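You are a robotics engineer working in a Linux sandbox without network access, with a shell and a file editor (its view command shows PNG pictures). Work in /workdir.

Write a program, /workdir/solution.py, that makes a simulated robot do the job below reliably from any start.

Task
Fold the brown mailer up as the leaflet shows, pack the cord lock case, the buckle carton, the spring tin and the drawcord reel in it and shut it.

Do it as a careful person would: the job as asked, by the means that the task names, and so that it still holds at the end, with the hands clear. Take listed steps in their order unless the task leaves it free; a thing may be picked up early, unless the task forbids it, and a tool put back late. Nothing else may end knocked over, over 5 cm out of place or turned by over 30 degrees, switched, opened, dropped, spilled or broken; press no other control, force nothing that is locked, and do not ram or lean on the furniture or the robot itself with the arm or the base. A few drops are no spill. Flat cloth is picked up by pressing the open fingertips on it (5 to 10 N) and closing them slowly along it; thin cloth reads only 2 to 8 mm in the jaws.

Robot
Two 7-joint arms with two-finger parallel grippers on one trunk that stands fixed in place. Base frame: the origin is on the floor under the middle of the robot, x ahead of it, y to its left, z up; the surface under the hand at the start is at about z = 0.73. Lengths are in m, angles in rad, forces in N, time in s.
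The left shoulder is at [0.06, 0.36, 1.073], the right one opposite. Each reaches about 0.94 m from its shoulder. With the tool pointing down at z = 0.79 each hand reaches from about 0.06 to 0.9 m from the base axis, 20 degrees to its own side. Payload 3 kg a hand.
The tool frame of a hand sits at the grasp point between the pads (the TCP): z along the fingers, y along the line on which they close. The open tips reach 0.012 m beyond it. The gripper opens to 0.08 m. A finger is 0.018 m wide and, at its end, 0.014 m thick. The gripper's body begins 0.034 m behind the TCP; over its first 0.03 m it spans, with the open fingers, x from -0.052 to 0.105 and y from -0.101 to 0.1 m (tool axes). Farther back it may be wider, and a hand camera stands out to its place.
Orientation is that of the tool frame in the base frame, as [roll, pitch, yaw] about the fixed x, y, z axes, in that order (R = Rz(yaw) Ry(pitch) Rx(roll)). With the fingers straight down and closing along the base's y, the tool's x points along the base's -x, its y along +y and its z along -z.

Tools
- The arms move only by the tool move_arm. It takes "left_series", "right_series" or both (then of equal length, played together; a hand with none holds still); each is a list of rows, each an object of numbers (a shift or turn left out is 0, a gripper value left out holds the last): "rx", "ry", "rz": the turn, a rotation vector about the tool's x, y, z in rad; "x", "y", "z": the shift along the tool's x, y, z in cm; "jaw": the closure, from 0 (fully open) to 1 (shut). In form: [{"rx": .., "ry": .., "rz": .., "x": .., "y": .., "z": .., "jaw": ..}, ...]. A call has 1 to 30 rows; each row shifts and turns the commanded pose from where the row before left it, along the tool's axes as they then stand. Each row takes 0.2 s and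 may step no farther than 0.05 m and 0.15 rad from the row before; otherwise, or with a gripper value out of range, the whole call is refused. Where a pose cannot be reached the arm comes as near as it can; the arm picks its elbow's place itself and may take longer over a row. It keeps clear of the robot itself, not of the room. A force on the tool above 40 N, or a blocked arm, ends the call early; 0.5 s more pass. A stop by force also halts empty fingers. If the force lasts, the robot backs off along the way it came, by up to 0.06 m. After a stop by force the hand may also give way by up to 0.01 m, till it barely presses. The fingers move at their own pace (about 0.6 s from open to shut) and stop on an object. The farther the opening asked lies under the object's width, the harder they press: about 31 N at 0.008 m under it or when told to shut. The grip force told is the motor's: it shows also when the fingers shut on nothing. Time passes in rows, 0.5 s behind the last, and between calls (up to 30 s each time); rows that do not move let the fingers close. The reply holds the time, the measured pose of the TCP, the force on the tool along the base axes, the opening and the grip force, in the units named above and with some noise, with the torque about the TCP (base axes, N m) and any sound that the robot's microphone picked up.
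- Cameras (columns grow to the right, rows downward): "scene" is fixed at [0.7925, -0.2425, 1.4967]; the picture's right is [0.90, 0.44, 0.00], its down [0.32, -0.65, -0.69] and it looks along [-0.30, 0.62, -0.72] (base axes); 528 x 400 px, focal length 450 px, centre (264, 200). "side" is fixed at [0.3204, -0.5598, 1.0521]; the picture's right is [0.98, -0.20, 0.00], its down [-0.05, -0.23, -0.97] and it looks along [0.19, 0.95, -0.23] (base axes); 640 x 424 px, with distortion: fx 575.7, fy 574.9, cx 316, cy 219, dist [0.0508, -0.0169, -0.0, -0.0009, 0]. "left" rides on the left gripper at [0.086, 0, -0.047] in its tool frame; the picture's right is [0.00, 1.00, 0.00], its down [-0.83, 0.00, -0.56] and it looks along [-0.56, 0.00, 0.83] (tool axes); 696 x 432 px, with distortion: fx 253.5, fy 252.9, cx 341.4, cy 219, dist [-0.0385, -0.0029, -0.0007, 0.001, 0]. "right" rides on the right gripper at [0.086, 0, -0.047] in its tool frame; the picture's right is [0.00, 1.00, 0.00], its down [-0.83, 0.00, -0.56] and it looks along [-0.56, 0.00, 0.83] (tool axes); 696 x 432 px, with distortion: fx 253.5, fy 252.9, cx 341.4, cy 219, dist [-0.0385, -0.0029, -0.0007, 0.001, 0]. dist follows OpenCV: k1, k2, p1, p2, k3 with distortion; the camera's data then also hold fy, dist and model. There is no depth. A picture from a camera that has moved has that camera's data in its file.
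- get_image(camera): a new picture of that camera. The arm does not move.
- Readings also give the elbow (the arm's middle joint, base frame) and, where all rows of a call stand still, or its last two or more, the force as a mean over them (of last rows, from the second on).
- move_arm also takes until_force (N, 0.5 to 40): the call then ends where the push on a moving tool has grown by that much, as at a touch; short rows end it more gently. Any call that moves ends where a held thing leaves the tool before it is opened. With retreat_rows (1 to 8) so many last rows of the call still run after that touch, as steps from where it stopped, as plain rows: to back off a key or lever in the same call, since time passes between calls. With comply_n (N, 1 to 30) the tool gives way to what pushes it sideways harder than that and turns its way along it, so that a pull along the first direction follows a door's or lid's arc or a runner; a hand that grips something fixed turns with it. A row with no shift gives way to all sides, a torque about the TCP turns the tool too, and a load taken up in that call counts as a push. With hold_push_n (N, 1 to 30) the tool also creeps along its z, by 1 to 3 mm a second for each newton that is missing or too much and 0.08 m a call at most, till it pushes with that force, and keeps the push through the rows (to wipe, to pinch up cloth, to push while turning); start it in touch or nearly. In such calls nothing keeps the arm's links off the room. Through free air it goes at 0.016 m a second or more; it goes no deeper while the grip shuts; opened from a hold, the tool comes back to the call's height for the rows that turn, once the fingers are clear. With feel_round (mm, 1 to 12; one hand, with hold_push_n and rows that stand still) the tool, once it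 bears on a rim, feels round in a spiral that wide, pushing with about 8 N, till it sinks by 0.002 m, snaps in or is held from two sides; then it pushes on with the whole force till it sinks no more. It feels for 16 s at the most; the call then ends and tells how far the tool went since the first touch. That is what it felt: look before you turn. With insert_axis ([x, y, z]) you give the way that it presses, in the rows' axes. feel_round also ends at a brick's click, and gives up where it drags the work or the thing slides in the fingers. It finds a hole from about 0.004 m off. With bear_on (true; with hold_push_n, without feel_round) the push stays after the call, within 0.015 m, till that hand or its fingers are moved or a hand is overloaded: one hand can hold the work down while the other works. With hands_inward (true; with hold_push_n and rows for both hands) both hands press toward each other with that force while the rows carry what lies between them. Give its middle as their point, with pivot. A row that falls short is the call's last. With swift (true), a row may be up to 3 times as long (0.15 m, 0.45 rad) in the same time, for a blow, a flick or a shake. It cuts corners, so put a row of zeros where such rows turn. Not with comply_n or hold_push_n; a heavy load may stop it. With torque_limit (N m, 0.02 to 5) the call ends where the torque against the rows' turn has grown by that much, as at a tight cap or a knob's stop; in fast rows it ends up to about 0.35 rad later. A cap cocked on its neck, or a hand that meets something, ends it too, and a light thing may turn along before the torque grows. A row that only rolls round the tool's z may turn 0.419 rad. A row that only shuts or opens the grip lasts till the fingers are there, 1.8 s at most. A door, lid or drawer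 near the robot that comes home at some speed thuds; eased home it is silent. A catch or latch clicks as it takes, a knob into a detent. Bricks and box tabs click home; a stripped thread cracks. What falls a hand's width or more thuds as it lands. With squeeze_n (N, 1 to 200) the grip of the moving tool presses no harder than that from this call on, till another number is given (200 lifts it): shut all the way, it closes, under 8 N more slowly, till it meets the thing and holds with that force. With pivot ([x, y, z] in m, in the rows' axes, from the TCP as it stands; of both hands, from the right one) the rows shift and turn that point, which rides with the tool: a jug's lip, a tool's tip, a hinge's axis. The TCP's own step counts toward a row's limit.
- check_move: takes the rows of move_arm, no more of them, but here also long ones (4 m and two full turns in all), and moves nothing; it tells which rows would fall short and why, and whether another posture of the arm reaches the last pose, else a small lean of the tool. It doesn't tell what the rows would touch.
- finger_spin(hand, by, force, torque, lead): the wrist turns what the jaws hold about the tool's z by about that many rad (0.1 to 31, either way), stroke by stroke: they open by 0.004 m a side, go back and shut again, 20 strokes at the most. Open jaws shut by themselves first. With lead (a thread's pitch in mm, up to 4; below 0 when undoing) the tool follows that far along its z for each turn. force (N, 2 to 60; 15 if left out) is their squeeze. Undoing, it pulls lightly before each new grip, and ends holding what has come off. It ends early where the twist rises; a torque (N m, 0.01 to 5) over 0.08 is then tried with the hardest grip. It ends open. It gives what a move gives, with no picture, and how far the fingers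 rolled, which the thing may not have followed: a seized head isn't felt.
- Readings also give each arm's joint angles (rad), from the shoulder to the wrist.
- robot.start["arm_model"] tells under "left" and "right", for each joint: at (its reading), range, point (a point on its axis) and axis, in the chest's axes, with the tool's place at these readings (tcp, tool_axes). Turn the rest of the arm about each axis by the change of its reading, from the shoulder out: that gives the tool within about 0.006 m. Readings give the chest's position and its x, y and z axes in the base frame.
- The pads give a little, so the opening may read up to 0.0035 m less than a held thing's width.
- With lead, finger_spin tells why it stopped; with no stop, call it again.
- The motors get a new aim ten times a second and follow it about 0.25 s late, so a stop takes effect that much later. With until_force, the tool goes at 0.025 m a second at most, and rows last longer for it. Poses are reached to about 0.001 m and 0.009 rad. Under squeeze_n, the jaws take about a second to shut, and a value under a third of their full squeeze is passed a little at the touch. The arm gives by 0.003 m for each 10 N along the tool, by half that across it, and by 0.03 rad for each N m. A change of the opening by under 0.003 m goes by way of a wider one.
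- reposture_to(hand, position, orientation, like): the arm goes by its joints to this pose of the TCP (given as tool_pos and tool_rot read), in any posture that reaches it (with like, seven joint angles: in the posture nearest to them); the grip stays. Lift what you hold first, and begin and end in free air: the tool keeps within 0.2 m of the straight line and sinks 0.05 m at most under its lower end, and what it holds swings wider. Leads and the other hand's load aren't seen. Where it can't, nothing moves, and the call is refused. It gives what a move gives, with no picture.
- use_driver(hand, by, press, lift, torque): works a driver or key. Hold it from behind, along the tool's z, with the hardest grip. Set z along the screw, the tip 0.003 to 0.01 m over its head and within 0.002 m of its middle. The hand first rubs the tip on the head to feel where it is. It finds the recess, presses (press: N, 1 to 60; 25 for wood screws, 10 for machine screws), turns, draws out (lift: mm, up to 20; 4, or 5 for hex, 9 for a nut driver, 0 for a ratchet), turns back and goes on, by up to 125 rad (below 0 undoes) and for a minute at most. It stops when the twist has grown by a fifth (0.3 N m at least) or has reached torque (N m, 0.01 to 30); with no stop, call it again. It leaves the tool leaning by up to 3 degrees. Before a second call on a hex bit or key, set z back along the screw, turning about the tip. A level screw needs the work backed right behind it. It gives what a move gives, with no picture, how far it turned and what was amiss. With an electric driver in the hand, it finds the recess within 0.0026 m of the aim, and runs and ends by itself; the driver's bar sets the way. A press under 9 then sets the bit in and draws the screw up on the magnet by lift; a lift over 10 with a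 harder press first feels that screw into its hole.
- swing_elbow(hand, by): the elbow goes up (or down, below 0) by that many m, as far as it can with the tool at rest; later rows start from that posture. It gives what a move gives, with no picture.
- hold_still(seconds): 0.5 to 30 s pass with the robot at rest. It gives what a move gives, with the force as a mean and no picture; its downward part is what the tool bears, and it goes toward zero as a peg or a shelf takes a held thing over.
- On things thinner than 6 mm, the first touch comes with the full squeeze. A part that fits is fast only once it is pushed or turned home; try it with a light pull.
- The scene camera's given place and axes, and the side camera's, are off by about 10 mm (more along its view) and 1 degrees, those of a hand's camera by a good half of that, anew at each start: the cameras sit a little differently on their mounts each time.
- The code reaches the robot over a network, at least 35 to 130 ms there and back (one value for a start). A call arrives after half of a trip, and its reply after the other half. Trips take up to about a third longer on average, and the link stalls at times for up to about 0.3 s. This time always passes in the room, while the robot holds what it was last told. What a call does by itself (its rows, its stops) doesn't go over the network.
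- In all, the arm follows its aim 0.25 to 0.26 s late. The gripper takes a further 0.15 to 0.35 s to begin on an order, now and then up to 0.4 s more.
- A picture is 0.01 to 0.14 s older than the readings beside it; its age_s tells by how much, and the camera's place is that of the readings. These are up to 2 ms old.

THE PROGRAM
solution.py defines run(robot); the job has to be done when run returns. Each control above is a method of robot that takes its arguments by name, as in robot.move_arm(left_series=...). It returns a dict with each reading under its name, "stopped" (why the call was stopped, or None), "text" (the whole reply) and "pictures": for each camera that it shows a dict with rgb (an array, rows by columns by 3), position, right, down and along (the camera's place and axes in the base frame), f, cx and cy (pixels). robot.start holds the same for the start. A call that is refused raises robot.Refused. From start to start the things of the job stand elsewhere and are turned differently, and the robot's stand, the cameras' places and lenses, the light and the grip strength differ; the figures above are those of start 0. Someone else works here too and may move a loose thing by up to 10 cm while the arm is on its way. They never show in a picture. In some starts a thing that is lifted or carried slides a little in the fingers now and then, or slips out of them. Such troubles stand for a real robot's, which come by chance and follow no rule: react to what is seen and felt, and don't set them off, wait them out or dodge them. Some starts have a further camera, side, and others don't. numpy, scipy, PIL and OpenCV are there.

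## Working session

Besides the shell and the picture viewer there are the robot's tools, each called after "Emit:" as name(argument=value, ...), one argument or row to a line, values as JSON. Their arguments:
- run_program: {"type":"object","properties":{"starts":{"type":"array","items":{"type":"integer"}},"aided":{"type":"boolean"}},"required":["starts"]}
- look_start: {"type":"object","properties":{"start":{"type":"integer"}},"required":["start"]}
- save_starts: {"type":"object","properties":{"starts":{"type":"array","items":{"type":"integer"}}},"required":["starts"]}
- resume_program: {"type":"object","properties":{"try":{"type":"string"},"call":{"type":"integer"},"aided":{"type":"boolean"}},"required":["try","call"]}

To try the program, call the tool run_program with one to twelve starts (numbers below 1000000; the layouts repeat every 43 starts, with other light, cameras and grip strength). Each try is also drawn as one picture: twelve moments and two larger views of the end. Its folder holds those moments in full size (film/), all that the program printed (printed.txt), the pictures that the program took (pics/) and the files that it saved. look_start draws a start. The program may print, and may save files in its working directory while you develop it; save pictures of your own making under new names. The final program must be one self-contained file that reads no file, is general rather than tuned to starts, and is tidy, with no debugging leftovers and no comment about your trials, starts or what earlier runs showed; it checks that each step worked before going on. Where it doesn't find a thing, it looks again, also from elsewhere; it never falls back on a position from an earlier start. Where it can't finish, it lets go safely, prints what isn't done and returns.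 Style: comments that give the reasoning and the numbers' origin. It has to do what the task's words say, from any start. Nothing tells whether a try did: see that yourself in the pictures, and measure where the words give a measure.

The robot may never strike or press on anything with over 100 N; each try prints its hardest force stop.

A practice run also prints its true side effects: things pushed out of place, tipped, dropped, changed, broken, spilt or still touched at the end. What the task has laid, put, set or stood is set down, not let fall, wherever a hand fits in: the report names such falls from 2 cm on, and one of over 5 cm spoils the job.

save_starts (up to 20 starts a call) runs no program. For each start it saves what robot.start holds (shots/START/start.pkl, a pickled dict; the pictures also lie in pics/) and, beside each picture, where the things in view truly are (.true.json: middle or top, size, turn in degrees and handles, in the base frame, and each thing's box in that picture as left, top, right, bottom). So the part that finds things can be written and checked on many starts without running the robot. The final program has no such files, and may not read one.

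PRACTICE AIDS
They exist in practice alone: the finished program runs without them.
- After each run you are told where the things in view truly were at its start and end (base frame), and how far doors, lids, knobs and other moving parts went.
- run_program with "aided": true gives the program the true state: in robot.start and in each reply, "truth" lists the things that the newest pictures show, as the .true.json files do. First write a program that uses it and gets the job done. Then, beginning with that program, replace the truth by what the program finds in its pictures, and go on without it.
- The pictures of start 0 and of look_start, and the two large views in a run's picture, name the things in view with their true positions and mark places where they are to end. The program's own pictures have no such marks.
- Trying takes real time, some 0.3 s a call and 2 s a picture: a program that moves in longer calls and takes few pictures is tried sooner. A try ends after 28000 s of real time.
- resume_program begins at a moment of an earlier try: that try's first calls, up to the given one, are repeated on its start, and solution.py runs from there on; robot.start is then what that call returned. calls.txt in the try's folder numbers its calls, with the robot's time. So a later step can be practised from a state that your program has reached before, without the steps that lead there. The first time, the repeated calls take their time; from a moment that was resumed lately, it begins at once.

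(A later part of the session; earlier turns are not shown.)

```bash
cd /workdir && cat src/e_bot.py && cat src/h_run.py && cat dev/build.sh
```

```text
# ---------------------------------------------------------------- hands and eyes together

ROOM = {'x': 0, 'y': 0, 'yaw': 0}  # the base frame, as a frame of work
FITS = 0.6  # a right fit has at least this share of the mailer's outline on an edge in the picture


def distance(a, b):
    return np.hypot(a['x'] - b['x'], a['y'] - b['y'])


def near(a, b, reach, turn):
    return distance(a, b) < reach and abs(wrap(a['yaw'] - b['yaw'])) < turn


def fit_mailer(shots, state, loose, doubt):
    """The state that fits the shots, and how well. The loose creases may be 5 degrees off, those in doubt more."""
    spread = {**dict.fromkeys(loose, 5), 'x': 12, 'y': 12, 'yaw': 4, **doubt}
    fit = fine_fit(shots, state, spread)
    if doubt or fit[1] < 0.8:
        # A wall that leans toward the camera looks much like one that leans away, so the state that is
        # expected stands unless another fits clearly better.
        other = fine_fit(shots, rough_fit(shots, state, {k: v / 2 for k, v in spread.items()}, 3)[0], spread)
        if other[1] > fit[1] + 0.03 or overlap(shots, other[0]) > overlap(shots, fit[0]) + 60:
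            fit = other
    if fit[1] < FITS:
        # Someone may have moved it by 100 mm.
        shifts = range(-120, 121, 30)
        starts = [{**state, 'x': state['x'] + x, 'y': state['y'] + y, 'yaw': state['yaw'] + yaw}
                  for x in shifts for y in shifts for yaw in range(-45, 46, 15)]
        for start in sorted(starts, key=lambda start: -overlap(shots, start))[:3]:
            start = rough_fit(shots, start, {'x': 16, 'y': 16, 'yaw': 8}, 3)[0]
            fit = max(fit, fine_fit(shots, rough_fit(shots, start, spread, 3)[0], spread), key=lambda fit: fit[1])
    return fit


class Bot(Hands):
    """Keeps track of the mailer, the items and what each hand holds."""

    def __init__(self, robot):
        super().__init__(robot)
        self.mount = {hand: np.zeros(6) for hand in OTHER}
        self.casts = {hand: [] for hand in OTHER}
        self.state, self.items, self.holding, self.packed = None, {}, {}, []
        self.settled = set()  # creases that are held in place or hidden, and so no longer looked for
        self.first_place = self.place = None
        self.leeway = 20  # how far the mailer may lie from its place of work

    def shot(self, hand, picture=None):
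        picture = picture or self.robot.get_image(camera=hand)['pictures'][hand]
        (p, R), half = self.measured(hand), self.width(hand) / 2
        fingers = [(p + R @ vec(0, side * (half + y), z), radius)
                   for side in (-1, 1) for y, z, radius in ((7, 3, 19), (10, -14, 21), (14, -30, 24))]
        centres, radii = self.balls(OTHER[hand])
        return Shot(picture, self.mount[hand], self.casts[hand], fingers + list(zip(centres[0], radii)))

    def expect(self, values):
        self.state = {**self.state, **values}
        # A swing may sink by 50 mm, and the fingertips are to pass 20 mm above the card.
        self.high = max(200, in_room(CORNERS, self.state)[:, 2].max() - TABLE + TIP + 70)

    def settle(self, angles):
        self.expect(angles)
        self.settled.update(angles)

    def loose(self):
        return [name for name in self.state if name in PANELS and name not in self.settled]

    def look(self, hands, doubt=None):
        """Finds the mailer anew with these hands' cameras; their frames of work follow it."""
        state, share = fit_mailer([self.shot(hand) for hand in hands], self.state, self.loose(), doubt or {})
        if share < FITS:
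            raise Trouble('the mailer does not look as it should')
        self.expect(state)
        for hand in hands:
            self.set_frame(hand, state)

    def check(self, hand, creases):
        """Looks whether the creases rest as they should; each comes with its usual, least and greatest angle."""
        self.expect({name: angles[0] for name, angles in creases.items()})
        self.look([hand], {name: 30 for name in creases})
        for name, (_, least, greatest) in creases.items():
            if not least < self.state[name] < greatest:
                raise Trouble(f'the {name} stands at {self.state[name]:.0f} degrees')

    def clear_for(self, hand, way):
        """Parks the other hand if it is idle and in the way."""
        other = OTHER[hand]
        if other not in self.holding and self.plan(hand, way, self.balls(other))[1] > self.plan(hand, way)[1] + 1:
            self.park(other, self.sweep(hand, way))

    def approach(self, hand, way, leave_room=None):
        """Takes the hand to the way's start, with a last look from above it."""
        self.release(hand)
        self.set_frame(hand, self.state)
        self.clear_for(hand, way)
        self.swing(hand, way, leave_room)
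        before = self.state
        self.look([hand])
        if not near(before, self.state, 20, 6):
            raise Trouble('the mailer has moved')
        self.go(hand, way[:1])

    def park(self, hand, leave_room=None):
        """Draws the hand back to its own side."""
        self.release(hand)
        self.set_frame(hand, ROOM)
        y = min(480, self.room.wall - 150) if hand == 'left' else -380
        ways = [[(vec(x, y, z), down(camera))] for x, z, camera in ((320, 380, -X), (330, 560, -X), (640, 420, -X))]
        others = self.balls(OTHER[hand])
        self.swing(hand, min(ways, key=lambda way: self.plan(hand, way, others, leave_room)[1]), leave_room)

    def release(self, hand):
        """Takes the push off a held wall, opens and backs off along the fingers."""
        held = self.holding.pop(hand, None)
        if held:
            p, R = self.pose(hand)
            # A side wall that is not seated uncurls, and would hook on a finger that stayed near.
            opening = 80 if held == 'side wall' else min(80, max(50, self.width(hand) + 14))
            p = p + Z * (20 if held == 'ears' else 5)
            self.go(hand, [(p, R, opening)] * 4 + [backed_off((p, R))], step=25)

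    def set_down(self, hand):
        """What the jaws hold aloft is lowered to where it was gripped, or till it bears on something."""
        p, R = self.pose(hand)
        if self.width(hand) > 1.5 and self.reply[hand + '_finger_force'] > 5 and p[2] > self.gripped_at[hand] + 10:
            with suppress(Trouble):
                self.go(hand, [(vec(p[0], p[1], self.gripped_at[hand]), R)], step=10, again=0, until_force=8)

    def let_go(self):
        """Frees both hands, whatever they were at."""
        for hand in OTHER:
            try:
                self.set_down(hand)
                if self.pose(hand)[0][2] < self.high - 1:
                    self.holding.setdefault(hand, 'something')
                self.release(hand)
                self.rise(hand)
            except (Trouble, self.robot.Refused):
                self.take_aim(OTHER)

    def look_from_both_sides(self):
        for hand in OTHER:
            self.set_frame(hand, self.place)
            way = on_side(SIDE[hand], [(vec(200, -10, 310), down(X))])
            self.clear_for(hand, way)
            self.swing(hand, way)
        self.look(OTHER, dict.fromkeys(self.loose(), 30))

    # ---- the items

    def table_area(self):
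        return self.room.edge, 950, self.place['y'] - 150, self.room.wall

    def spot(self, name, shots, area):
        """Notes the item's place, if any of the shots shows it."""
        found = [find_item(name, shot, self.room, self.state, area) for shot in shots]
        found = [item for item in found if item]
        if found:
            self.items[name] = max(found, key=lambda item: item['score'])
        return bool(found)

    def search(self, name):
        """Looks for the item from one place after another."""
        self.release('left')
        self.set_frame('left', ROOM)
        x, y = self.room.edge, self.room.wall
        for place, camera in (((x + 130, y - 200), -X), ((x + 300, y - 130), Y), ((x + 300, y - 300), -Y),
                              ((x + 130, y - 450), -X)):
            way = [(vec(*place, 310), down(camera))]
            self.clear_for('left', way)
            self.swing('left', way)
            if self.spot(name, [self.shot('left')], self.table_area()):
                return
        raise Trouble(f'the {name} is nowhere to be seen')


def survey(bot):
    """Finds the blank, the room and the items, and sets the hand cameras right.

    A camera's offset on its mount turns with the hand, so views from opposite sides tell it.
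    """
    shots = [bot.shot(hand) for hand in OTHER]
    blank = find_blank(shots)
    if blank is None:
        raise Trouble('no blank in sight')
    bot.room = Room(shots, blank)
    middle = vec(blank['x'] - 54 * sin(blank['yaw']), blank['y'] + 54 * cos(blank['yaw']), 0)
    middle = np.minimum(middle, vec(min(510, bot.room.foot(middle[1]) - 200), 130, 0))  # within both arms' reach
    for hand, offset, camera in (('right', vec(0, 60, 310), Y), ('right', vec(0, -90, 220), -Y),
                                 ('right', vec(-30, -300, 310), -Y), ('left', vec(0, 90, 220), Y),
                                 ('left', vec(0, -10, 310), -Y)):
        bot.set_frame(hand, ROOM)
        bot.swing(hand, [(middle + offset, down(camera))])
        shots.append(bot.shot(hand))
    bot.swing('left', [(vec(bot.room.edge + 150, bot.room.wall - 210, 310), down(-X))])
    shots.append(bot.shot('left'))
    blank, share = find_blank(shots[2:]) or blank, 0
    for _ in range(2):
        blank, share = fine_fit(shots, blank, {'x': 50, 'y': 50, 'yaw': 20}, list(bot.mount.values()))
    if share < 0.75:
        for mount in bot.mount.values():
            mount[:] = 0
        raise Trouble('the views of the blank do not agree')
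    bot.state, bot.room = blank, Room(shots, blank)
    # The mailer is worked on with its lid away from the robot, 520 mm from the wall: that leaves the left arm
    # and the items their room. The arms have most play 490 mm ahead. Lying flat it needs 335 mm to the leaflet.
    y = bot.room.wall - 520
    foot = bot.room.foot(y + vec(-130, -60, 0, 60, 130)).min()
    x = min(max(490, bot.room.edge + 135), foot - 200)
    bot.place = {'x': x, 'y': y, 'yaw': -90}
    bot.first_place = {**bot.place, 'x': min(max(420, bot.room.edge + 35), foot - 335)}
    for name in ITEMS:
        if not bot.spot(name, [shots[0], shots[-1]], bot.table_area()):
            bot.search(name)


# ---------------------------------------------------------------- the job

STEPS = [('finding the things', survey),
         ('making room', make_room),
         ('raising the front wall', raise_front),
         ('bending the back crease', tip_up_base),
         ('raising the back wall', raise_back),
         ('folding in the left ears', lambda bot: prepare_side(bot, 'left')),
         ('folding in the right ears', lambda bot: prepare_side(bot, 'right')),
         ('rolling in the right wall', roll_right),
         ('rolling in the left wall', roll_left),
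         *[(f'packing the {name}', lambda bot, name=name: pack(bot, name)) for name in PACKING],
         ('bending the tuck', bend_tuck),
         ('bending the left wing', lambda bot: bend_wing(bot, 'left')),
         ('bending the right wing', lambda bot: bend_wing(bot, 'right')),
         ('shutting the lid', shut_lid)]
ATTEMPTS = 6


def achieve(bot, name, step):
    """Tries a step till its checks pass; before each new attempt the hands let go and the mailer is found anew."""
    bot.leeway = 20
    for attempt in range(ATTEMPTS):
        try:
            if attempt and bot.place:
                bot.look_from_both_sides()
            step(bot)
            return True
        except (Trouble, bot.robot.Refused) as trouble:
            print(f'{name}: {trouble}')
            bot.let_go()
            if isinstance(trouble, OutOfReach):
                bot.leeway = 7
    return False


def run(robot):
    bot = Bot(robot)
    for number, (name, step) in enumerate(STEPS):
        if not achieve(bot, name, step):
            print('Not done:', ', '.join(name for name, _ in STEPS[number:]))
            return
    print('The mailer is folded, packed and shut.')
#!/bin/bash
# [SLOW="{'expr':(chunk,[cams])}"] build.sh final | LAST AID ATTEMPTS [run step]
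cd /workdir
if [ "$1" = final ]; then cat src/[a-z]_*.py > solution.py; else
python3 - "$@" <<'P'
import sys,glob,os,pickle
a=sys.argv[1:]; t=open('dev/tail.py').read()
for k,v in dict(LAST=a[0],AID=a[1],ATTEMPTS=a[2],RESUME=repr((a[3],int(a[4]))) if len(a)>3 else 'None',SLOW=os.environ.get('SLOW','{}'),EXTRA=open(os.environ['EXTRA']).read() if 'EXTRA' in os.environ else '').items(): t=t.replace(f'__{k}__',v)
open('solution.py','w').write(''.join(open(f).read() for f in sorted(glob.glob('src/[a-z]_*.py')))+t)
if len(a)>3:
    L=pickle.load(open(f'runs/{a[3]}/log.pkl','rb')); n=len(open(f'runs/{a[3]}/calls.txt').read().strip().split('\n'))
    last=int([l for l in open(f'runs/{a[3]}/dbg.txt') if '=== end' in l][-1].split(']')[0][1:]); n=int(open(f'runs/{a[3]}/calls.txt').read().strip().split('\n')[-1].split()[0])
    print('resume at call',n-last+L['marks'][int(a[4])]['n'])
P
fi
python3 -m py_compile solution.py
```

```bash
cd /workdir && cat src/d_arm.py && cat dev/tail.py
```

```text
# ---------------------------------------------------------------- the arms

OTHER = {'left': 'right', 'right': 'left'}
SIDE = {'left': -1, 'right': 1}  # the side of the mailer that each hand works on
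TIP = 12.2  # the fingertips reach this far beyond the TCP; they are 18 wide and 13.5 thick

# The hand as balls in the tool frame (x, y, z, radius): body, camera, wrist and, last, three for the fingers.
HAND = np.array([(0, y, z, r) for y in (-78, -40, 0, 40, 78) for z, r in ((-54, 26), (-78, 31))]
                + [(94, 0, -59, 22), (60, 0, -78, 12), (-40, 0, -60, 22), (0, -68, -122, 30), (0, 90, -100, 20)]
                + [(0, 0, -125, 48), (0, 0, -170, 50), (0, 0, -215, 55), (0, 0, -250, 50)]
                + [(0, 0, -8, 22), (0, -45, -12, 22), (0, 45, -12, 22)], float)
# The balls on the arm: three on its column, two on its shoulder, then upper arm, elbow, forearm and wrist.
LINK_RADII = vec(85, 72, 72, 72, 72, 70, 70, 85, 80, 65, 60, 50, 55, 55, 45, 45, 60)
UPPER_ARM, WRIST, FLANGE, FINGERS = 5, 12, 17, -3  # where these parts begin among an arm's balls


def hand_balls(p, R):
    return p[:, None] + HAND[:, :3] @ R.transpose(0, 2, 1), HAND[:, 3]


def some(balls, first, end):
    return balls[0][:, first:end], balls[1][first:end]


def damped_step(Jt, error):
    return (Jt @ np.linalg.solve(Jt.transpose(0, 2, 1) @ Jt + 4e-4 * np.eye(6), error[:, :, None]))[:, :, 0]


class Arm:
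    """One arm's kinematics in the base frame, for many postures (rows of joint angles) at once."""

    def __init__(self, model, chest, chest_axes):
        C = np.array(chest_axes).T
        self.zero = np.array(model['at'])
        self.low, self.high = np.array(model['range']).T
        self.points, self.tcp = ((np.array(model[key]) @ C.T + chest) * 1000 for key in ('point', 'tcp'))
        self.axes = np.array([unit(C @ axis) for axis in model['axis']])
        self.tool = Rotation.from_matrix(C @ np.array(model['tool_axes']).T).as_matrix()
        self.skew = np.array([np.cross(np.eye(3), axis) for axis in self.axes])

    def forward(self, q):
        """The tool's position and axes, and each joint's point and axis."""
        angles = (q - self.zero)[:, :, None, None]
        turns = np.eye(3) + np.sin(angles) * self.skew + (1 - np.cos(angles)) * (self.skew @ self.skew)
        R, t, points, directions = np.broadcast_to(np.eye(3), (len(q), 3, 3)), np.zeros((len(q), 3)), [], []
        for i in range(7):
            points.append(R @ self.points[i] + t)
            directions.append(R @ self.axes[i])
            R = R @ turns[:, i]
            t = points[-1] - R @ self.points[i]
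        return R @ self.tcp + t, R @ self.tool, np.stack(points, 1), np.stack(directions, 1)

    def solve(self, q, p, R, rounds=4):
        """Damped least squares toward the pose; returns the postures and how far each stays off (mm)."""
        for k in range(rounds + 1):
            at, turned, points, directions = self.forward(q)
            error = np.hstack([(p - at) / 1000, Rotation.from_matrix(R @ turned.transpose(0, 2, 1)).as_rotvec()])
            if k == rounds or np.abs(error).max() < 2e-4:
                break
            Jt = np.concatenate([np.cross(directions, (at[:, None] - points) / 1000), directions], 2)
            change = damped_step(Jt, error)
            # A joint at the end of its range is left out, so that the others make up for it.
            stuck = np.where(change > 0, q >= self.high, q <= self.low)
            if stuck.any():
                change = damped_step(Jt * ~stuck[:, :, None], error)
            q = np.clip(q + change / np.maximum(1, 2 * np.abs(change).max(1, keepdims=True)), self.low, self.high)
        return q, 1000 * np.linalg.norm(error[:, :3], axis=1) + 100 * np.linalg.norm(error[:, 3:], axis=1)

    def postures(self, p, R):
        """Different postures that reach the pose, from seeds with the elbow swung round and the wrist turned."""
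        x, y, _ = p - self.points[0]
        bearing = np.arctan2(y, x) * self.axes[0][2]
        seeds = [[bearing + swing, 0.3, -0.8 * swing, 2.0, 0, 0.8, wrist]
                 for swing in np.arange(-1.6, 1.7, 0.4) for wrist in (-2.9, -0.8, 1.3)]
        q, error = self.solve(np.clip(seeds, self.low, self.high), p, R, 25)
        kept = []
        for posture in q[error < 0.5]:
            if all(np.abs(posture - other).max() > 0.15 for other in kept):
                kept.append(posture)
        return np.array(kept).reshape(-1, 7)

    def balls(self, q):
        """The arm's links, from the shoulder on, and the hand."""
        p, R, points, directions = self.forward(q.reshape(-1, 7))
        shoulder, elbow, wrist = points[:, 1], points[:, 3], points[:, 5]
        forearm = directions[:, 4] * np.sign(np.sum(directions[:, 4] * (wrist - elbow), 1))[:, None]
        links = [shoulder - below * Z for below in (290, 200, 110)] + [shoulder + s * directions[:, 1] for s in (-65, 65)]
        links += [(shoulder + points[:, 2]) / 2, points[:, 2], elbow + 45 * directions[:, 3], elbow - 45 * directions[:, 3],
                  wrist - 280 * forearm, wrist - 200 * forearm, wrist - 170 * forearm - 55 * directions[:, 5]]
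        links += [wrist - back * forearm + aside * directions[:, 5] for back in (0, 100) for aside in (-55, 55)] + [wrist]
        centres, radii = hand_balls(p, R)
        return np.concatenate([np.stack(links, 1), centres], 1), np.r_[LINK_RADII, radii]

    def own_clearance(self, balls):
        """The least distance from the trunk, of the links from the table and of the hand from the shoulder."""
        centres, radii = balls
        trunk = np.hypot(centres[:, :, 0] + 30, centres[:, :, 1]) - 40 - radii
        table = centres[:, :, 2] - TABLE - 20 - radii
        shoulder = np.linalg.norm(centres - vec(*self.points[0, :2], 1000), axis=2) - 90 - radii
        return np.hstack([trunk[:, UPPER_ARM:], table[:, UPPER_ARM:FLANGE], shoulder[:, WRIST:]]).min(1)


UNREACHABLE = 150  # the cost of a way that no posture can follow


def passed(start, goal):
    """The postures that a swing passes, for each row of starts and goals."""
    return start[:, None] + (goal - start)[:, None] * np.linspace(0.06, 0.94, 19)[:, None]


class Hands:
    """Moves the hands along waypoints, which are given in each hand's own frame of work."""

    def __init__(self, robot):
        self.robot, self.reply = robot, robot.start
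        start = robot.start
        self.arm = {hand: Arm(start['arm_model'][hand], start['chest position'], start['chest axes']) for hand in OTHER}
        # Rows are steps from the commanded pose, so that pose is kept track of.
        self.aim = {hand: self.measured(hand) for hand in OTHER}
        self.came_from = dict(self.aim)  # where the last swing ended: a way out if the hand is held up
        self.frame = {hand: (np.eye(3), TABLE * Z) for hand in OTHER}
        self.room = None
        self.high = 200  # the height at which the hands travel
        self.gripped_at = dict.fromkeys(OTHER, np.inf)  # the height at which the jaws last gripped
        self.clicks = 0
        self.shunned = {hand: [] for hand in OTHER}  # postures in which the arm was held up

    # ---- readings

    def measured(self, hand):
        return (np.array(self.reply[hand + '_tool_pos']) * 1000,
                Rotation.from_euler('xyz', self.reply[hand + '_tool_rot']).as_matrix())

    def joints(self, hand):
        return np.array([self.reply[hand + '_joint angles']])

    def balls(self, hand):
        return self.arm[hand].balls(self.joints(hand))

    def width(self, hand):
        return self.reply[hand + '_width'] * 1000

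    def force(self, hand):
        return self.frame[hand][0].T @ self.reply[hand + '_ft_force']

    def to_base(self, hand, waypoint):
        R, t = self.frame[hand]
        return t + R @ waypoint[0], R @ waypoint[1]

    def to_frame(self, hand, pose):
        R, t = self.frame[hand]
        return R.T @ (pose[0] - t), R.T @ pose[1]

    def pose(self, hand):
        return self.to_frame(hand, self.aim[hand])

    def short(self, hand):
        """How far the hand is held back from its commanded place."""
        return self.to_frame(hand, self.measured(hand))[0] - self.pose(hand)[0]

    def set_frame(self, hand, place):
        self.frame[hand] = rot(Z, place['yaw']), vec(place['x'], place['y'], TABLE)

    # ---- straight moves

    def rows(self, ways, step, turn):
        """For each row: the number of the waypoint it leads to, each hand's row, and where the hands then are."""
        rows, at = [], {hand: self.aim[hand] for hand in ways}
        for number, waypoints in enumerate(zip(*ways.values())):
            goals = [self.to_base(hand, waypoint) for hand, waypoint in zip(ways, waypoints)]
            count = max(len(between(at[hand], goal, step, turn)) for hand, goal in zip(ways, goals))
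            for poses in zip(*[between(at[hand], goal, step, turn, count) for hand, goal in zip(ways, goals)]):
                row = {}
                for hand, waypoint, pose in zip(ways, waypoints, poses):
                    (p, R), at[hand] = at[hand], pose
                    values = np.r_[R.T @ (pose[0] - p) / 10, Rotation.from_matrix(R.T @ pose[1]).as_rotvec()]
                    row[hand] = dict(zip(('x', 'y', 'z', 'rx', 'ry', 'rz'), values.tolist()))
                    if len(waypoint) > 2 and waypoint[2] is not None:
                        row[hand]['jaw'] = float(np.clip(1 - waypoint[2] / 80, 0, 1))
                rows.append((number, row, dict(at)))
        return rows

    def together(self, ways, step=45, turn=0.145, again=2, **options):
        """Moves each given hand along its way, at most step mm and turn rad to a row."""
        rows = self.rows(ways, step, turn)
        while rows:
            count = 30
            if 'left' in ways and self.room:
                count = self.keep_elbow_off_wall([at['left'] for _, _, at in rows[:count]])
            part, rows = rows[:count], rows[count:]
            self.reply = self.robot.move_arm(**{hand + '_series': [row[hand] for _, row, _ in part] for hand in ways},
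                                             **options)
            self.clicks += self.reply['text'].count('click')
            self.aim.update(part[-1][2])
            if self.reply['stopped']:
                return self.after_stop(ways, part, step, turn, again, options)
        for hand in ways:
            if np.linalg.norm(self.short(hand)) > 17:
                self.take_aim(ways)
                self.shun([hand])
                raise Trouble(f'the {hand} hand fell short')

    def keep_elbow_off_wall(self, poses):
        """The elbow drifts as the hand moves. Where it would meet the wall, it is first swung up and away.

        Returns how many of the poses the hand may go through before the elbow is checked again.
        """
        turns = Rotation.from_matrix([a[1].T @ b[1] for a, b in zip([self.aim['left']] + poses, poses)]).magnitude()
        for _ in range(6):
            q = self.joints('left')
            for pose in poses:
                q = np.vstack([q, self.arm['left'].solve(q[-1:], *pose)[0]])
            clearance = self.room.clearance(some(self.arm['left'].balls(q), UPPER_ARM, WRIST))
            margin = clearance[1:] - min(3, clearance[0] - 1)
            # With the wrist straight it may go another way than foreseen, by 150 mm for each rad that the hand turns.
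            sure = margin > 150 * np.cumsum(turns * (np.abs(q[1:, 5]) < 0.25))
            if margin.min() > 0 and sure[0]:
                return np.cumprod(sure).sum()
            self.reply = self.robot.swing_elbow(hand='left', by=0.012)
        self.shun(['left'])
        raise Trouble('the left elbow would meet the wall')

    def shun(self, hands):
        for hand in hands:
            self.shunned[hand].append(self.joints(hand))

    def take_aim(self, hands):
        self.aim.update({hand: self.measured(hand) for hand in hands})

    def after_stop(self, ways, part, step, turn, again, options):
        """A stop sets the commanded poses to where the hands are. A jolt passes, so the move is taken up again."""
        why, meant = self.reply['stopped'], dict(self.aim)
        self.take_aim(OTHER)
        if 'blocked' in why:
            self.shun(ways)
        # Card that gives way in the jaws is reported as having left them.
        gave_way = 'left the tool' in why and all(self.width(hand) > 1.5 for hand in OTHER if f'{hand} hand' in why)
        if not (again > 0 and 'force' in why or again > -4 and gave_way):
            raise Trouble(why)
        row = re.search(r'row (\d+)', why)
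        number = min(part[:int(row[1])] if row else part,
                     key=lambda row: sum(np.linalg.norm(row[2][hand][0] - self.aim[hand][0]) for hand in ways))[0]
        for hand in set(OTHER) - set(ways):
            if np.linalg.norm(meant[hand][0] - self.aim[hand][0]) > 3:
                self.go(hand, [self.to_frame(hand, meant[hand])], step=4, again=again - 1)
        self.together({hand: way[number:] for hand, way in ways.items()}, step, turn, again - 1, **options)

    def go(self, hand, way, **options):
        self.together({hand: way}, **options)

    def grip(self, hand, opening, squeeze=200):
        self.go(hand, [(*self.pose(hand), opening)], squeeze_n=squeeze)
        self.gripped_at[hand] = self.pose(hand)[0][2]

    def shift(self, hand, *shifts, **options):
        p, R = self.pose(hand)
        self.go(hand, [(p + shift, R) for shift in np.cumsum(shifts, axis=0)], **options)

    def press(self, hand, newtons):
        """Sinks till the hand bears on the work with about this force; the arm gives by 1 mm for each 3 N or so."""
        for _ in range(4):
            missing = newtons - self.force(hand)[2]
            depth = min(5, missing / 3.3, 12 - self.short(hand)[2])
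            if depth < 1:
                return
            self.shift(hand, -depth * Z, 0 * Z, step=2)

    def rise(self, hand):
        """Straight up, and upright once it is clear: leaning, the wrist might come too near the shoulder."""
        p, R = self.pose(hand)
        if p[2] < self.high - 1:
            way = [(vec(p[0], p[1], min(p[2] + 45, self.high)), R), self.over((p, R))]
            try:
                self.go(hand, way)
            except Trouble:
                self.go(hand, way[1:] if self.give_way(OTHER[hand]) else [self.to_frame(hand, self.came_from[hand])])

    def give_way(self, hand):
        """If the hand is aloft and near the other arm, it moves off by 100 mm; tells whether it did."""
        (ours, radii), (theirs, sizes) = self.balls(hand), self.balls(OTHER[hand])
        apart = ours[0, WRIST:, None] - theirs[0]
        gaps = np.linalg.norm(apart, axis=2) - radii[WRIST:, None] - sizes
        if gaps.min() > 60 or self.pose(hand)[0][2] < self.high - 20:
            return False
        away = unit(apart.reshape(-1, 3)[gaps.argmin()] * vec(1, 1, 0))
        self.shift(hand, self.frame[hand][0].T @ (100 * away))
< truncated lines 289-295 >
... keep the posture that they begin in, so each way begins with a swing to the
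    # posture that follows it best: clear of the joints' limits, the room and the other arm.

    def over(self, waypoint):
        return vec(*waypoint[0][:2], max(self.high, waypoint[0][2])), upright(waypoint[1])

    def crowding(self, hand, q, others):
        """The cost of coming near anything, for each series of postures."""
        balls = self.arm[hand].balls(q)
        cost = np.maximum(0, 20 - self.arm[hand].own_clearance(balls)) ** 2 / 60
        if self.room:
            # The robot keeps clear of itself, but not of the room.
            clearance = self.room.clearance(some(balls, UPPER_ARM, FINGERS))
            cost += np.maximum(0, 25 - clearance) ** 2 / 60 + UNREACHABLE * (clearance < -5)
        if others:
            # It stops at a gap of 5 mm or less between these balls.
            apart = gap(balls, others)
            cost += np.maximum(0, 40 - apart) ** 2 / 200 + 1.5 * np.maximum(0, 14 - apart)
        return cost.reshape(len(q), -1).max(1)

    def plan(self, hand, way, others=None, leave_room=None):
        """The best series of postures for the way, beginning and ending above it, and its cost.

        others: balls to keep clear of all the way; leave_room: balls that the other arm sweeps afterward.
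        """
        arm, at = self.arm[hand], self.to_base(hand, self.over(way[0]))
        series = [arm.postures(*at)]
        if not len(series[0]):
            return None, np.inf
        cost = np.zeros(len(series[0]))
        ends = []
        for waypoint in [*way, backed_off(way[-1]), self.over(backed_off(way[-1]))]:
            for at in between(at, self.to_base(hand, waypoint), 60, 0.25):
                q, error = arm.solve(series[-1], *at)
                cost = np.maximum(cost, np.where(error > 1, 30 * error, 0))
                series.append(q)
            ends.append(len(series) - 1)
        q, now = np.stack(series, 1), self.joints(hand)
        slack = np.minimum(q - arm.low, arm.high - q).min(1)
        cost += 200 * (np.maximum(0, 0.25 - slack) ** 2).sum(1)
        # A joint that jumps tells of a singular pose; the arm itself tends to keep its third joint near 0.
        cost += 20 * np.maximum(0, np.abs(np.diff(q, axis=1)).max((1, 2)) - 0.45) + 2 * np.abs(q[:, :, 2]).mean(1)
        # With the wrist straight, the elbow has to swing to turn the hand, and it is hard to tell how far.
        cost += 20 * np.maximum(0, 0.3 - np.abs(q[:, :, 5]).min(1))
        cost += 10 * sum(np.abs(q - bad).max(2).min(1) < 0.3 for bad in self.shunned[hand])
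        # A crowded swing to the start counts for little, since a detour can be taken.
        cost += 0.2 * np.abs(q[:, 0] - now).max(1) + np.minimum(4, self.swing_cost(hand, now, q[:, 0], others)[0])
        cost += self.crowding(hand, q, others)
        if leave_room:
            cost += self.crowding(hand, q[:, ends[-3], None], leave_room)
        return q[np.argmin(cost)], cost.min()

    def swing_cost(self, hand, start, goal, others):
        """For each row of starts and goals: the swing's cost, and the tool's least height on the way."""
        arm, q = self.arm[hand], passed(start, goal)
        p = arm.forward(q.reshape(-1, 7))[0].reshape(len(q), -1, 3) - TABLE * Z
        cost, lowest = self.crowding(hand, q, others), p[:, :, 2].min(1)
        if self.room:
            # Rather than let the tool sink by 50 mm or stray by 200, the robot takes a way of its own, some
            # 100 mm off this one. The postures looked at leave out the ends, and so show 3/4 of either.
            sinks = lowest < p[:, [0, -1], 2].min(1) - 37
            strays = np.linalg.norm(p[:, p.shape[1] // 2] - p[:, [0, -1]].mean(1), axis=1) > 150
            clearance = self.room.clearance(some(arm.balls(q), UPPER_ARM, FINGERS)).reshape(len(q), -1).min(1)
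            cost += (sinks | strays) * np.maximum(0, 100 - clearance) / 5
        return cost, lowest

    def detour(self, hand, goal, others):
        """The postures to swing through: the goal, and before it one raised or turned aside if that gives more room."""
        def best_of(vias):
            vias = np.clip(np.vstack(vias), arm.low + 0.1, arm.high - 0.1)
            costs, lowest = zip(self.swing_cost(hand, now, vias, others), self.swing_cost(hand, vias, goal, others))
            costs = 1 + np.hypot(*costs) + np.maximum(0, self.high - 30 - np.minimum(*lowest))
            return vias[np.argmin(costs)], costs.min()

        arm, now, goal = self.arm[hand], self.joints(hand), goal[None]
        direct = self.swing_cost(hand, now, goal, others)[0][0]
        if direct < 1.5:
            return goal
        aside = [now + share * (goal - now) + vec(turn, -lift, 0, bend, 0, 0, 0) for share in (0, 0.5, 1)
                 for turn in (-0.7, 0, 0.7) for lift in (-0.4, 0, 0.4, 0.8) for bend in (-0.5, 0, 0.4)]
        # Where only the elbow swings round, the tool sinks halfway; there it may just be lifted.
        halfway = passed(now, goal)[0, 5:14:2]
        p, R = arm.forward(halfway)[:2]
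        via, cost = best_of(aside + [arm.solve(halfway, p + vec(50, 0, lift), R, 8)[0] for lift in (100, 160, 220, 280)])
        for size in (0.3, 0.3, 0.3, 0.15, 0.15, 0.15):
            if cost > 1.5:
                via, cost = best_of([via, via + size * np.eye(7), via - size * np.eye(7)])
        if min(direct, cost) > UNREACHABLE:
            raise Trouble(f'the {hand} arm has no room to swing')
        return goal if direct < cost else np.vstack([via, goal])

    def swing(self, hand, way, leave_room=None):
        """Brings the hand above the way's start."""
        self.rise(hand)
        others = self.balls(OTHER[hand])
        series, cost = self.plan(hand, way, others, leave_room)
        if cost > UNREACHABLE:
            raise OutOfReach(f'the {hand} arm cannot reach')
        postures = self.detour(hand, series[0], others)
        for q, p, R in zip(postures, *self.arm[hand].forward(postures)[:2]):
            self.reply = self.robot.reposture_to(hand=hand, position=(p / 1000).tolist(), like=q.tolist(),
                                                 orientation=Rotation.from_matrix(R).as_euler('xyz').tolist())
            self.aim[hand] = self.came_from[hand] = p, R
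            if self.reply['stopped']:
                self.take_aim(OTHER)
                raise Trouble(self.reply['stopped'])

    def sweep(self, hand, way):
        """The balls that the arm would sweep along the way."""
        q, _ = self.plan(hand, way)
        return None if q is None else self.arm[hand].balls(q)


# ================= DEV ONLY =================
import pickle, time, json, os, sys, linecache
SLOW = __SLOW__
np.set_printoptions(precision=1, suppress=True, linewidth=200)
LAST = __LAST__
RESUME = __RESUME__
AID = __AID__
TN = {'front wall': 'front', 'back wall': 'back', 'tuck flap': 'tuck', 'left lid wing': 'left wing', 'right lid wing': 'right wing'}
AB = {'base': 'R', 'front': 'F', 'back': 'B', 'lid': 'L', 'tuck': 'T'}
for s_ in ('left', 'right'):
    for a_, b_ in (('outer wall', 'O'), ('wall top', 'P'), ('inner wall', 'I'), ('front ear', 'fe'), ('back ear', 'be'), ('wing', 'W')): AB[s_ + ' ' + a_] = s_[0] + b_
DBG = []
def dbg(*a): DBG.append(' '.join(map(str, a)))
_print = print
print = dbg
class Count:
    def __init__(s, robot): s._r = robot; s.n = 0; s.Refused = robot.Refused; s.start = robot.start; s.T = {}; s.fresh = set(); s.note(robot.start); s.clock = 0
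    def note(s, r):
        t = r.get('truth') or []; t = t['things'] if isinstance(t, dict) else t
        s.T.update({x['name']: x for x in t}); s.fresh = {x['name'] for x in t}; s.clock = float((re.search(r'(?:clock|time)\D{0,4}([\d.]+)', r.get('text', '')) or [0, s.__dict__.get('clock', 0)])[1])
    def __getattr__(s, name):
        def call(**kw):
            s.n += 1; r = getattr(s._r, name)(**kw); s.note(r)
            notes = [l for l in r['text'].split('\n') if l and not l.startswith(('clock', 'left_', 'right_', 'chest', 'left joints allow', 'right joints allow', 'stopped', 'stops so far', 'picture'))]
            hard = [l for l in notes if l.startswith('hardest press')]
            if hard == s.__dict__.get('hard', []): notes = [l for l in notes if l not in hard]
            elif hard: s.hard = hard
            if notes and name != 'get_image': dbg(f'[{s.n}] NOTE', notes)
            if r.get('stopped'): dbg(f'[{s.n}] STOP', r['stopped'][:150])
            return r
        return call
    def true(s):
        m = s.T.get('brown mailer')
        if not m: return None
        st = {'x': m['centre'][0] * 1000, 'y': m['centre'][1] * 1000, 'yaw': m['yaw'], 'base': m['tilt']}
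        for n, t in s.T.items():
            k = TN.get(n[13:], n[13:])
            if 'now' in t and k in AB: st[k] = t['now']
        return st
_Bot = Bot
class Bot(_Bot):
    def say(s, *a): dbg(f'[{s.robot.n}]', *a)
    def angles(s, hand):
        t = s.robot.true()
        if not t: return ''
        m = s.robot.T['brown mailer']; R, o = s.frame[hand]; d = R.T @ (np.array(m['centre']) * 1000 - o)
        return ' '.join(f"{AB[k]}={v:.0f}{'' if any(TN.get(n[13:], n[13:]) == k for n in s.robot.fresh) else '?'}" for k, v in t.items() if k in AB and k != 'base' and abs(v) > 2.5) + f" M({d[0]:.0f},{d[1]:.0f},{d[2]:.0f}) y{wrap(m['yaw'] - np.degrees(np.arctan2(R[1, 0], R[0, 0]))):.0f} t{m['tilt']}"
    def together(s, ways, *a, **kw):
        f = sys._getframe(1)
        while f.f_code.co_name in ('go', 'grip', 'shift', 'rise', 'together'): f = f.f_back
        src = linecache.getline('solution.py', f.f_lineno).strip(); n = len(next(iter(ways.values())))
        for key, (chunk, cams) in SLOW.items():
            if not kw.pop('whole', 0) and n > chunk and eval(key, {'fn': f.f_code.co_name, 'src': src, 'n': n, **f.f_locals}):
                for i in range(0, n, chunk):
                    s.together({h: w[i:i + chunk] for h, w in ways.items()}, *a, **kw)
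                    for c in cams: s.robot.get_image(camera=c); s.say("      pic", s.angles("left"))
                return
        try: super().together(ways, *a, **kw)
        finally:
            for h in ways: s.say('   ', f'{f.f_code.co_name}:{f.f_lineno}', h[0], np.round(s.pose(h)[0]).astype(int), 'e', s.short(h), 'F', s.force(h), 'w', round(s.width(h), 1), '|', s.angles(h), 'q', np.array2string(s.joints(h)[0], precision=2))
    def swing(s, hand, way, leave_room=None):
        s.lastplan = None
        try: super().swing(hand, way, leave_room)
        except Exception: s.say('   swing FAILED', hand, s.lastplan and s.lastplan[1], s.joints(hand)); raise
        q, c = s.lastplan
        s.say('   swing', hand[0], f'cost {c:.1f}', q[0], '' if np.abs(q[0] - s.joints(hand)[0]).max() < 0.15 else f'DIFFERS {s.joints(hand)[0]}')
    def plan(s, *a):
        s.lastplan = super().plan(*a); return s.lastplan
    def shot(s, hand, picture=None):
        picture = s.robot.get_image(camera=hand)['pictures'][hand]
        s.taken.append(dict(n=s.robot.n, hand=hand, reply={k: v for k, v in s.reply.items() if k.startswith(('left', 'right'))}, true=s.robot.true(), things={k: v for k, v in s.robot.T.items() if k in ITEMS}))
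        return super().shot(hand, picture)
    def report(s, t, share, prior, doubt, hands):
        e = {k: wrap(s.state.get(k, 0) - t.get(k, 0)) if k not in 'xy' else s.state[k] - t[k] for k in s.state}
        d = rot(Z, -t['yaw']) @ vec(e['x'], e['y'], 0)
        s.say('LOOK', ''.join(h[0] for h in hands), f"{share:.2f} err({d[0]:.1f},{d[1]:.1f}) {e['yaw']:.1f}", ' '.join(f'{AB[k]}{s.state[k]:.0f}({e[k]:+.0f})' for k in e if k in AB and (abs(e[k]) > 2.5 or k in doubt)))
        return e, d
    def look(s, hands, doubt=None):
        prior = dict(s.state); t0 = time.time(); fail = None
        try: super().look(hands, doubt)
        except Trouble as e: fail = e
        t = s.robot.true(); s.looks.append(dict(n=s.robot.n, count=len(hands), prior=prior, doubt=doubt or {}, got=dict(s.state), share=SHARE[0]))
        if t:
            e, d = s.report(t, SHARE[0], prior, doubt or {}, hands)
            if AID and (fail or np.abs(d).max() > 4 or abs(e['yaw']) > 2.5 or any(abs(e[k]) > 12 and not ('ear' in k and min(s.state[k], t.get(k, 0)) > 55) for k in (doubt or {}))):
                s.say('!!! AIDED', fail); fail = None; s.expect({k: v for k, v in t.items() if k in 'x y yaw' or k in (doubt or {})})
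                for h in hands: s.set_frame(h, s.state)
        else: s.say('LOOK', f'{SHARE[0]:.2f}', {AB.get(k, k): round(v) for k, v in s.state.items()})
        if fail: raise fail
    def spot(s, name, shots, area):
        ok = super().spot(name, shots, area); t = s.robot.T.get(name)
        if ok and t: i = s.items[name]; s.say('SPOT', name, f"({i['x']:.0f},{i['y']:.0f}) err({i['x'] - t['centre'][0] * 1000:.1f},{i['y'] - t['centre'][1] * 1000:.1f}) {0 if is_round(name) else wrap(2 * (i['yaw'] - t['yaw'])) / 2:.0f} score {i['score']:.2f}")
        else: s.say('SPOT', name, ok and s.items[name])
        return ok
SHARE = [0]; _fit = fit_mailer
def fit_mailer(*a):
    r = _fit(*a); SHARE[0] = r[1]; return r
KEEP = ('casts', 'gripped_at', 'shunned', 'came_from', 'aim', 'frame', 'room', 'high', 'mount', 'state', 'items', 'holding', 'packed', 'settled', 'first_place', 'place')
def run(robot):
    t0 = time.time(); r = Count(robot); first = 0
    if RESUME:
        log = pickle.load(open(f'/workdir/runs/{RESUME[0]}/log.pkl', 'rb')); first = RESUME[1]
        r.start = {**robot.start, **log['model']}
    bot = Bot(r); bot.taken = []; bot.looks = []; marks = {}
    if RESUME:
        m = log['marks'][first]; room = Room.__new__(Room); room.__dict__ = m['room']; m['room'] = room; r.T = {**m.pop('T'), **r.T}; m.pop('n'); bot.__dict__.update(m)
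    try:
        for number, (name, step) in list(enumerate(STEPS))[first:LAST + 1]:
            bot.say(f'=== {number} {name} t={r.clock:.0f} real {time.time() - t0:.0f}')
            if number: marks[number] = pickle.loads(pickle.dumps({**{k: getattr(bot, k) for k in KEEP}, 'room': bot.room.__dict__, 'T': r.T, 'n': r.n}))
            if not achieve(bot, name, step): print('Not done:', name); break
            if number == 0:
                bot.say('room', bot.room.edge, bot.room.wall, bot.room.foot(bot.place['y']), bot.first_place, bot.place, bot.mount)
                if r.true(): bot.report(r.true(), 0, {}, {}, '')
        else:
            if LAST + 1 < len(STEPS): marks[LAST + 1] = pickle.loads(pickle.dumps({**{k: getattr(bot, k) for k in KEEP}, 'room': bot.room.__dict__, 'T': r.T, 'n': r.n}))
    finally:
        bot.say(f'=== end t={r.clock:.0f} real {time.time() - t0:.0f}', bot.angles('left'))
        open('dbg.txt', 'w').write('\n'.join(DBG) + '\n'); _print(DBG[-1][:60])
        pickle.dump(dict(marks=marks, taken=bot.taken, looks=bot.looks, mount=bot.mount, model={k: r.start[k] for k in ('arm_model', 'chest position', 'chest axes')}), open('log.pkl', 'wb'))
ATTEMPTS = __ATTEMPTS__

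__EXTRA__
```

```bash
cd /workdir && dev/build.sh 16 0 6 && ls runs | tail -14 && cat runs/089_start238/printed.txt | head -40
```

```text
088_start225
088_start226
089_start227
089_start228
089_start229
089_start230
089_start231
089_start232
089_start233
089_start234
089_start235
089_start236
089_start237
089_start238
packing the spring tin: stopped in row 14 (left hand): the held thing left the tool; the commanded pose is now the measured one
packing the spring tin: the spring tin is not in the jaws
packing the spring tin: the spring tin is not in the jaws
packing the spring tin: the spring tin is not in the jaws
packing the drawcord reel: stopped in row 6 (left hand): the force on the tool passed its limit at 40 N (the readings are from after the stop); the commanded pose is now the measured one
packing the drawcord reel: stopped in row 6 (left hand): the force on the tool passed its limit at 45 N (the readings are from after the stop); the commanded pose is now the measured one
packing the drawcord reel: stopped in row 6 (left hand): the force on the tool passed its limit at 46 N (the readings are from after the stop); the commanded pose is now the measured one
packing the drawcord reel: stopped in row 6 (left hand): the force on the tool passed its limit at 49 N (the readings are from after the stop); the commanded pose is now the measured one
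packing the drawcord reel: stopped in row 6 (left hand): the force on the tool passed its limit at 45 N (the readings are from after the stop); the commanded pose is now the measured one
packing the drawcord reel: stopped in row 6 (left hand): the force on the tool passed its limit at 46 N (the readings are from after the stop); the commanded pose is now the measured one
Not done: packing the drawcord reel, bending the tuck, bending the left wing, bending the right wing, shutting the lid
```

Emit:
run_program(
  starts=[227,238],
  aided=true,
)

```text
start 227: the program ran to its end; ended at 758 s after 396 calls; force stops 0; side effects: none; picture: runs/090_start227/film.png
truly, at the start (base frame, m): brown mailer middle [0.372, 0.156, 0.731], turned -92.0 degrees; cord lock case middle [0.706, 0.538, 0.741], turned 34.0 degrees; brown mailer inside top [0.376, 0.155, 0.733], turned -92.0 degrees; buckle carton middle [0.383, 0.535, 0.74], turned 55.0 degrees; spring tin middle [0.481, 0.478, 0.74], turned 66.0 degrees; drawcord reel middle [0.623, 0.358, 0.74], turned -30.0 degrees; brown mailer right lid wing middle [0.536, 0.045, 0.731], turned to 0.0 degrees (shut 90.0, open 0.0); brown mailer right back ear middle [0.451, 0.038, 0.731], turned to 0.0 degrees (shut 90.0, open 0.0); brown mailer right wall top middle [0.366, 0.001, 0.731], turned to 0.0 degrees (shut 90.0, open 0.0); brown mailer lid middle [0.54, 0.149, 0.731], turned to -0.0 degrees (shut 90.0, open 0.0); brown mailer right outer wall middle [0.367, 0.033, 0.731], turned to -0.0 degrees (shut 90.0, open 0.0); brown mailer right inner wall middle [0.365, -0.031, 0.731], turned to 0.0 degrees (shut 90.0, open 0.0); brown mailer back wall middle [0.457, 0.152, 0.731], turned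 to -0.0 degrees (shut 90.0, open 0.0); liner ring middle [0.425, -0.165, 0.75], turned -90.0 degrees; brown mailer tuck flap middle [0.619, 0.145, 0.731], turned to -0.0 degrees (shut 90.0, open 0.0); brown mailer right front ear middle [0.285, 0.045, 0.731], turned to -0.0 degrees (shut 90.0, open 0.0)
truly, at the end (base frame, m): brown mailer middle [0.482, 0.139, 0.731], turned -90.0 degrees; cord lock case middle [0.51, 0.161, 0.744], turned 90.0 degrees; brown mailer inside top [0.486, 0.139, 0.733], turned -90.0 degrees; buckle carton middle [0.462, 0.099, 0.743], turned 90.0 degrees; spring tin middle [0.51, 0.096, 0.743], turned 146.0 degrees; drawcord reel middle [0.457, 0.172, 0.743], turned -30.0 degrees; brown mailer left wall top middle [0.482, 0.229, 0.79], turned to 87.3 degrees (shut 90.0, open 0.0); brown mailer right wall top middle [0.482, 0.048, 0.789], turned to 92.8 degrees (shut 90.0, open 0.0); brown mailer left lid wing middle [0.487, 0.22, 0.767], turned to 92.0 degrees (shut 90.0, open 0.0); brown mailer left outer wall middle [0.482, 0.232, 0.761], turned to 89.5 degrees (shut 90.0, open 0.0); brown mailer left inner wall middle [0.482, 0.225, 0.761], turned to 92.0 degrees (shut 90.0, open 0.0); brown mailer left back ear middle [0.515, 0.229, 0.761], turned to 89.4 degrees (shut 90.0, open 0.0); brown mailer left front ear middle [0.45, 0.229, 0.76], turned to 89.5 degrees (shut 90.0, open 0.0); brown mailer right lid wing middle [0.487, 0.059, 0.767], turned to 95.4 degrees (shut 90.0, open 0.0); brown mailer right outer wall middle [0.482, 0.045, 0.761], turned to 89.5 degrees (shut 90.0, open 0.0); brown mailer right inner wall middle [0.482, 0.052, 0.761], turned to 86.5 degrees (shut 90.0, open 0.0)
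truly, parts that move: brown mailer right lid wing turns from 90 (shut) to 0 (open) degrees: 0 at the start, -0.6 to 172 on the way, 95.4 at the end; brown mailer right back ear turns from 90 (shut) to 0 (open) degrees: 0 at the start, 0 to 149.5 on the way, 89.5 at the end; brown mailer right wall top turns from 90 (shut) to 0 (open) degrees: 0 at the start, -0.6 to 97.8 on the way, 92.8 at the end; brown mailer lid turns from 90 (shut) to 0 (open) degrees: -0 at the start, -1.5 to 95.6 on the way, 95.6 at the end; brown mailer right outer wall turns from 90 (shut) to 0 (open) degrees: -0 at the start, -0 to 92.5 on the way, 89.5 at the end; brown mailer right inner wall turns from 90 (shut) to 0 (open) degrees: 0 at the start, 0 to 108.9 on the way, 86.5 at the end; brown mailer back wall turns from 90 (shut) to 0 (open) degrees: -0 at the start, -0 to 91.3 on the way, 85.8 at the end; brown mailer tuck flap turns from 90 (shut) to 0 (open) degrees: -0 at the start, -1.7 to 103.8 on the way, 83.4 at the end
[396] === end t=758 real 493 rW=95 rbe=90? rP=93 L=96? rO=90

start 238: the program ran to its end; ended at 736 s after 375 calls; force stops 1, the hardest at 40 N; side effects: none; picture: runs/090_start238/film.png
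truly, at the start (base frame, m): brown mailer middle [0.49, 0.133, 0.731], turned -97.0 degrees; cord lock case middle [0.788, 0.446, 0.741], turned 107.0 degrees; brown mailer inside top [0.494, 0.132, 0.733], turned -97.0 degrees; buckle carton middle [0.537, 0.467, 0.74], turned -138.0 degrees; spring tin middle [0.616, 0.314, 0.74], turned -76.0 degrees; drawcord reel middle [0.692, 0.425, 0.74], turned 172.0 degrees; brown mailer right lid wing middle [0.644, 0.009, 0.731], turned to 0.0 degrees (shut 90.0, open 0.0); brown mailer right back ear middle [0.558, 0.009, 0.731], turned to 0.0 degrees (shut 90.0, open 0.0); brown mailer lid middle [0.656, 0.112, 0.731], turned to -0.0 degrees (shut 90.0, open 0.0); brown mailer back wall middle [0.574, 0.122, 0.731], turned to -0.0 degrees (shut 90.0, open 0.0); brown mailer tuck flap middle [0.735, 0.102, 0.731], turned to -0.0 degrees (shut 90.0, open 0.0); brown mailer right outer wall middle [0.475, 0.011, 0.731], turned to -0.0 degrees (shut 90.0, open 0.0); brown mailer right wall top middle [0.471, -0.021, 0.731], turned to 0.0 degrees (shut 90.0, open 0.0); brown mailer right inner wall middle [0.467, -0.052, 0.731], turned to 0.0 degrees (shut 90.0, open 0.0); brown mailer left lid wing middle [0.67, 0.214, 0.731], turned to 0.0 degrees (shut 90.0, open 0.0); brown mailer left back ear middle [0.587, 0.236, 0.731], turned to 0.0 degrees (shut 90.0, open 0.0)
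truly, at the end (base frame, m): brown mailer middle [0.532, 0.081, 0.731], turned -88.0 degrees; cord lock case middle [0.56, 0.103, 0.744], turned 92.0 degrees; brown mailer inside top [0.536, 0.081, 0.733], turned -88.0 degrees; buckle carton middle [0.511, 0.04, 0.743], turned -88.0 degrees; spring tin middle [0.562, 0.038, 0.743], turned 18.0 degrees; drawcord reel middle [0.506, 0.113, 0.743], turned -96.0 degrees; brown mailer left wall top middle [0.529, 0.171, 0.79], turned to 88.5 degrees (shut 90.0, open 0.0); brown mailer right wall top middle [0.535, -0.009, 0.789], turned to 90.7 degrees (shut 90.0, open 0.0); brown mailer left lid wing middle [0.531, 0.162, 0.768], turned to 93.5 degrees (shut 90.0, open 0.0); brown mailer right lid wing middle [0.537, 0.001, 0.768], turned to 95.4 degrees (shut 90.0, open 0.0); brown mailer left outer wall middle [0.529, 0.174, 0.761], turned to 89.5 degrees (shut 90.0, open 0.0); brown mailer right outer wall middle [0.535, -0.013, 0.761], turned to 89.5 degrees (shut 90.0, open 0.0); brown mailer left inner wall middle [0.529, 0.167, 0.761], turned to 90.8 degrees (shut 90.0, open 0.0); brown mailer right inner wall middle [0.535, -0.006, 0.761], turned to 88.6 degrees (shut 90.0, open 0.0); brown mailer left back ear middle [0.56, 0.172, 0.759], turned to 89.5 degrees (shut 90.0, open 0.0); brown mailer right front ear middle [0.504, -0.01, 0.76], turned to 89.5 degrees (shut 90.0, open 0.0)
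truly, parts that move: brown mailer right lid wing turns from 90 (shut) to 0 (open) degrees: 0 at the start, -1.5 to 172 on the way, 95.4 at the end; brown mailer right back ear turns from 90 (shut) to 0 (open) degrees: 0 at the start, 0 to 144.5 on the way, 89.5 at the end; brown mailer lid turns from 90 (shut) to 0 (open) degrees: -0 at the start, -1.9 to 91.3 on the way, 91.2 at the end; brown mailer back wall turns from 90 (shut) to 0 (open) degrees: -0 at the start, -1 to 91.3 on the way, 89.4 at the end; brown mailer tuck flap turns from 90 (shut) to 0 (open) degrees: -0 at the start, -2.3 to 110.3 on the way, 88.1 at the end; brown mailer right outer wall turns from 90 (shut) to 0 (open) degrees: -0 at the start, -0 to 93.5 on the way, 89.5 at the end; brown mailer right wall top turns from 90 (shut) to 0 (open) degrees: 0 at the start, -0.6 to 98.6 on the way, 90.7 at the end; brown mailer right inner wall turns from 90 (shut) to 0 (open) degrees: 0 at the start, 0 to 110.1 on the way, 88.6 at the end
[375] === end t=736 real 479 rW=95 rbe=90? L=91? B=89? T=88?
```

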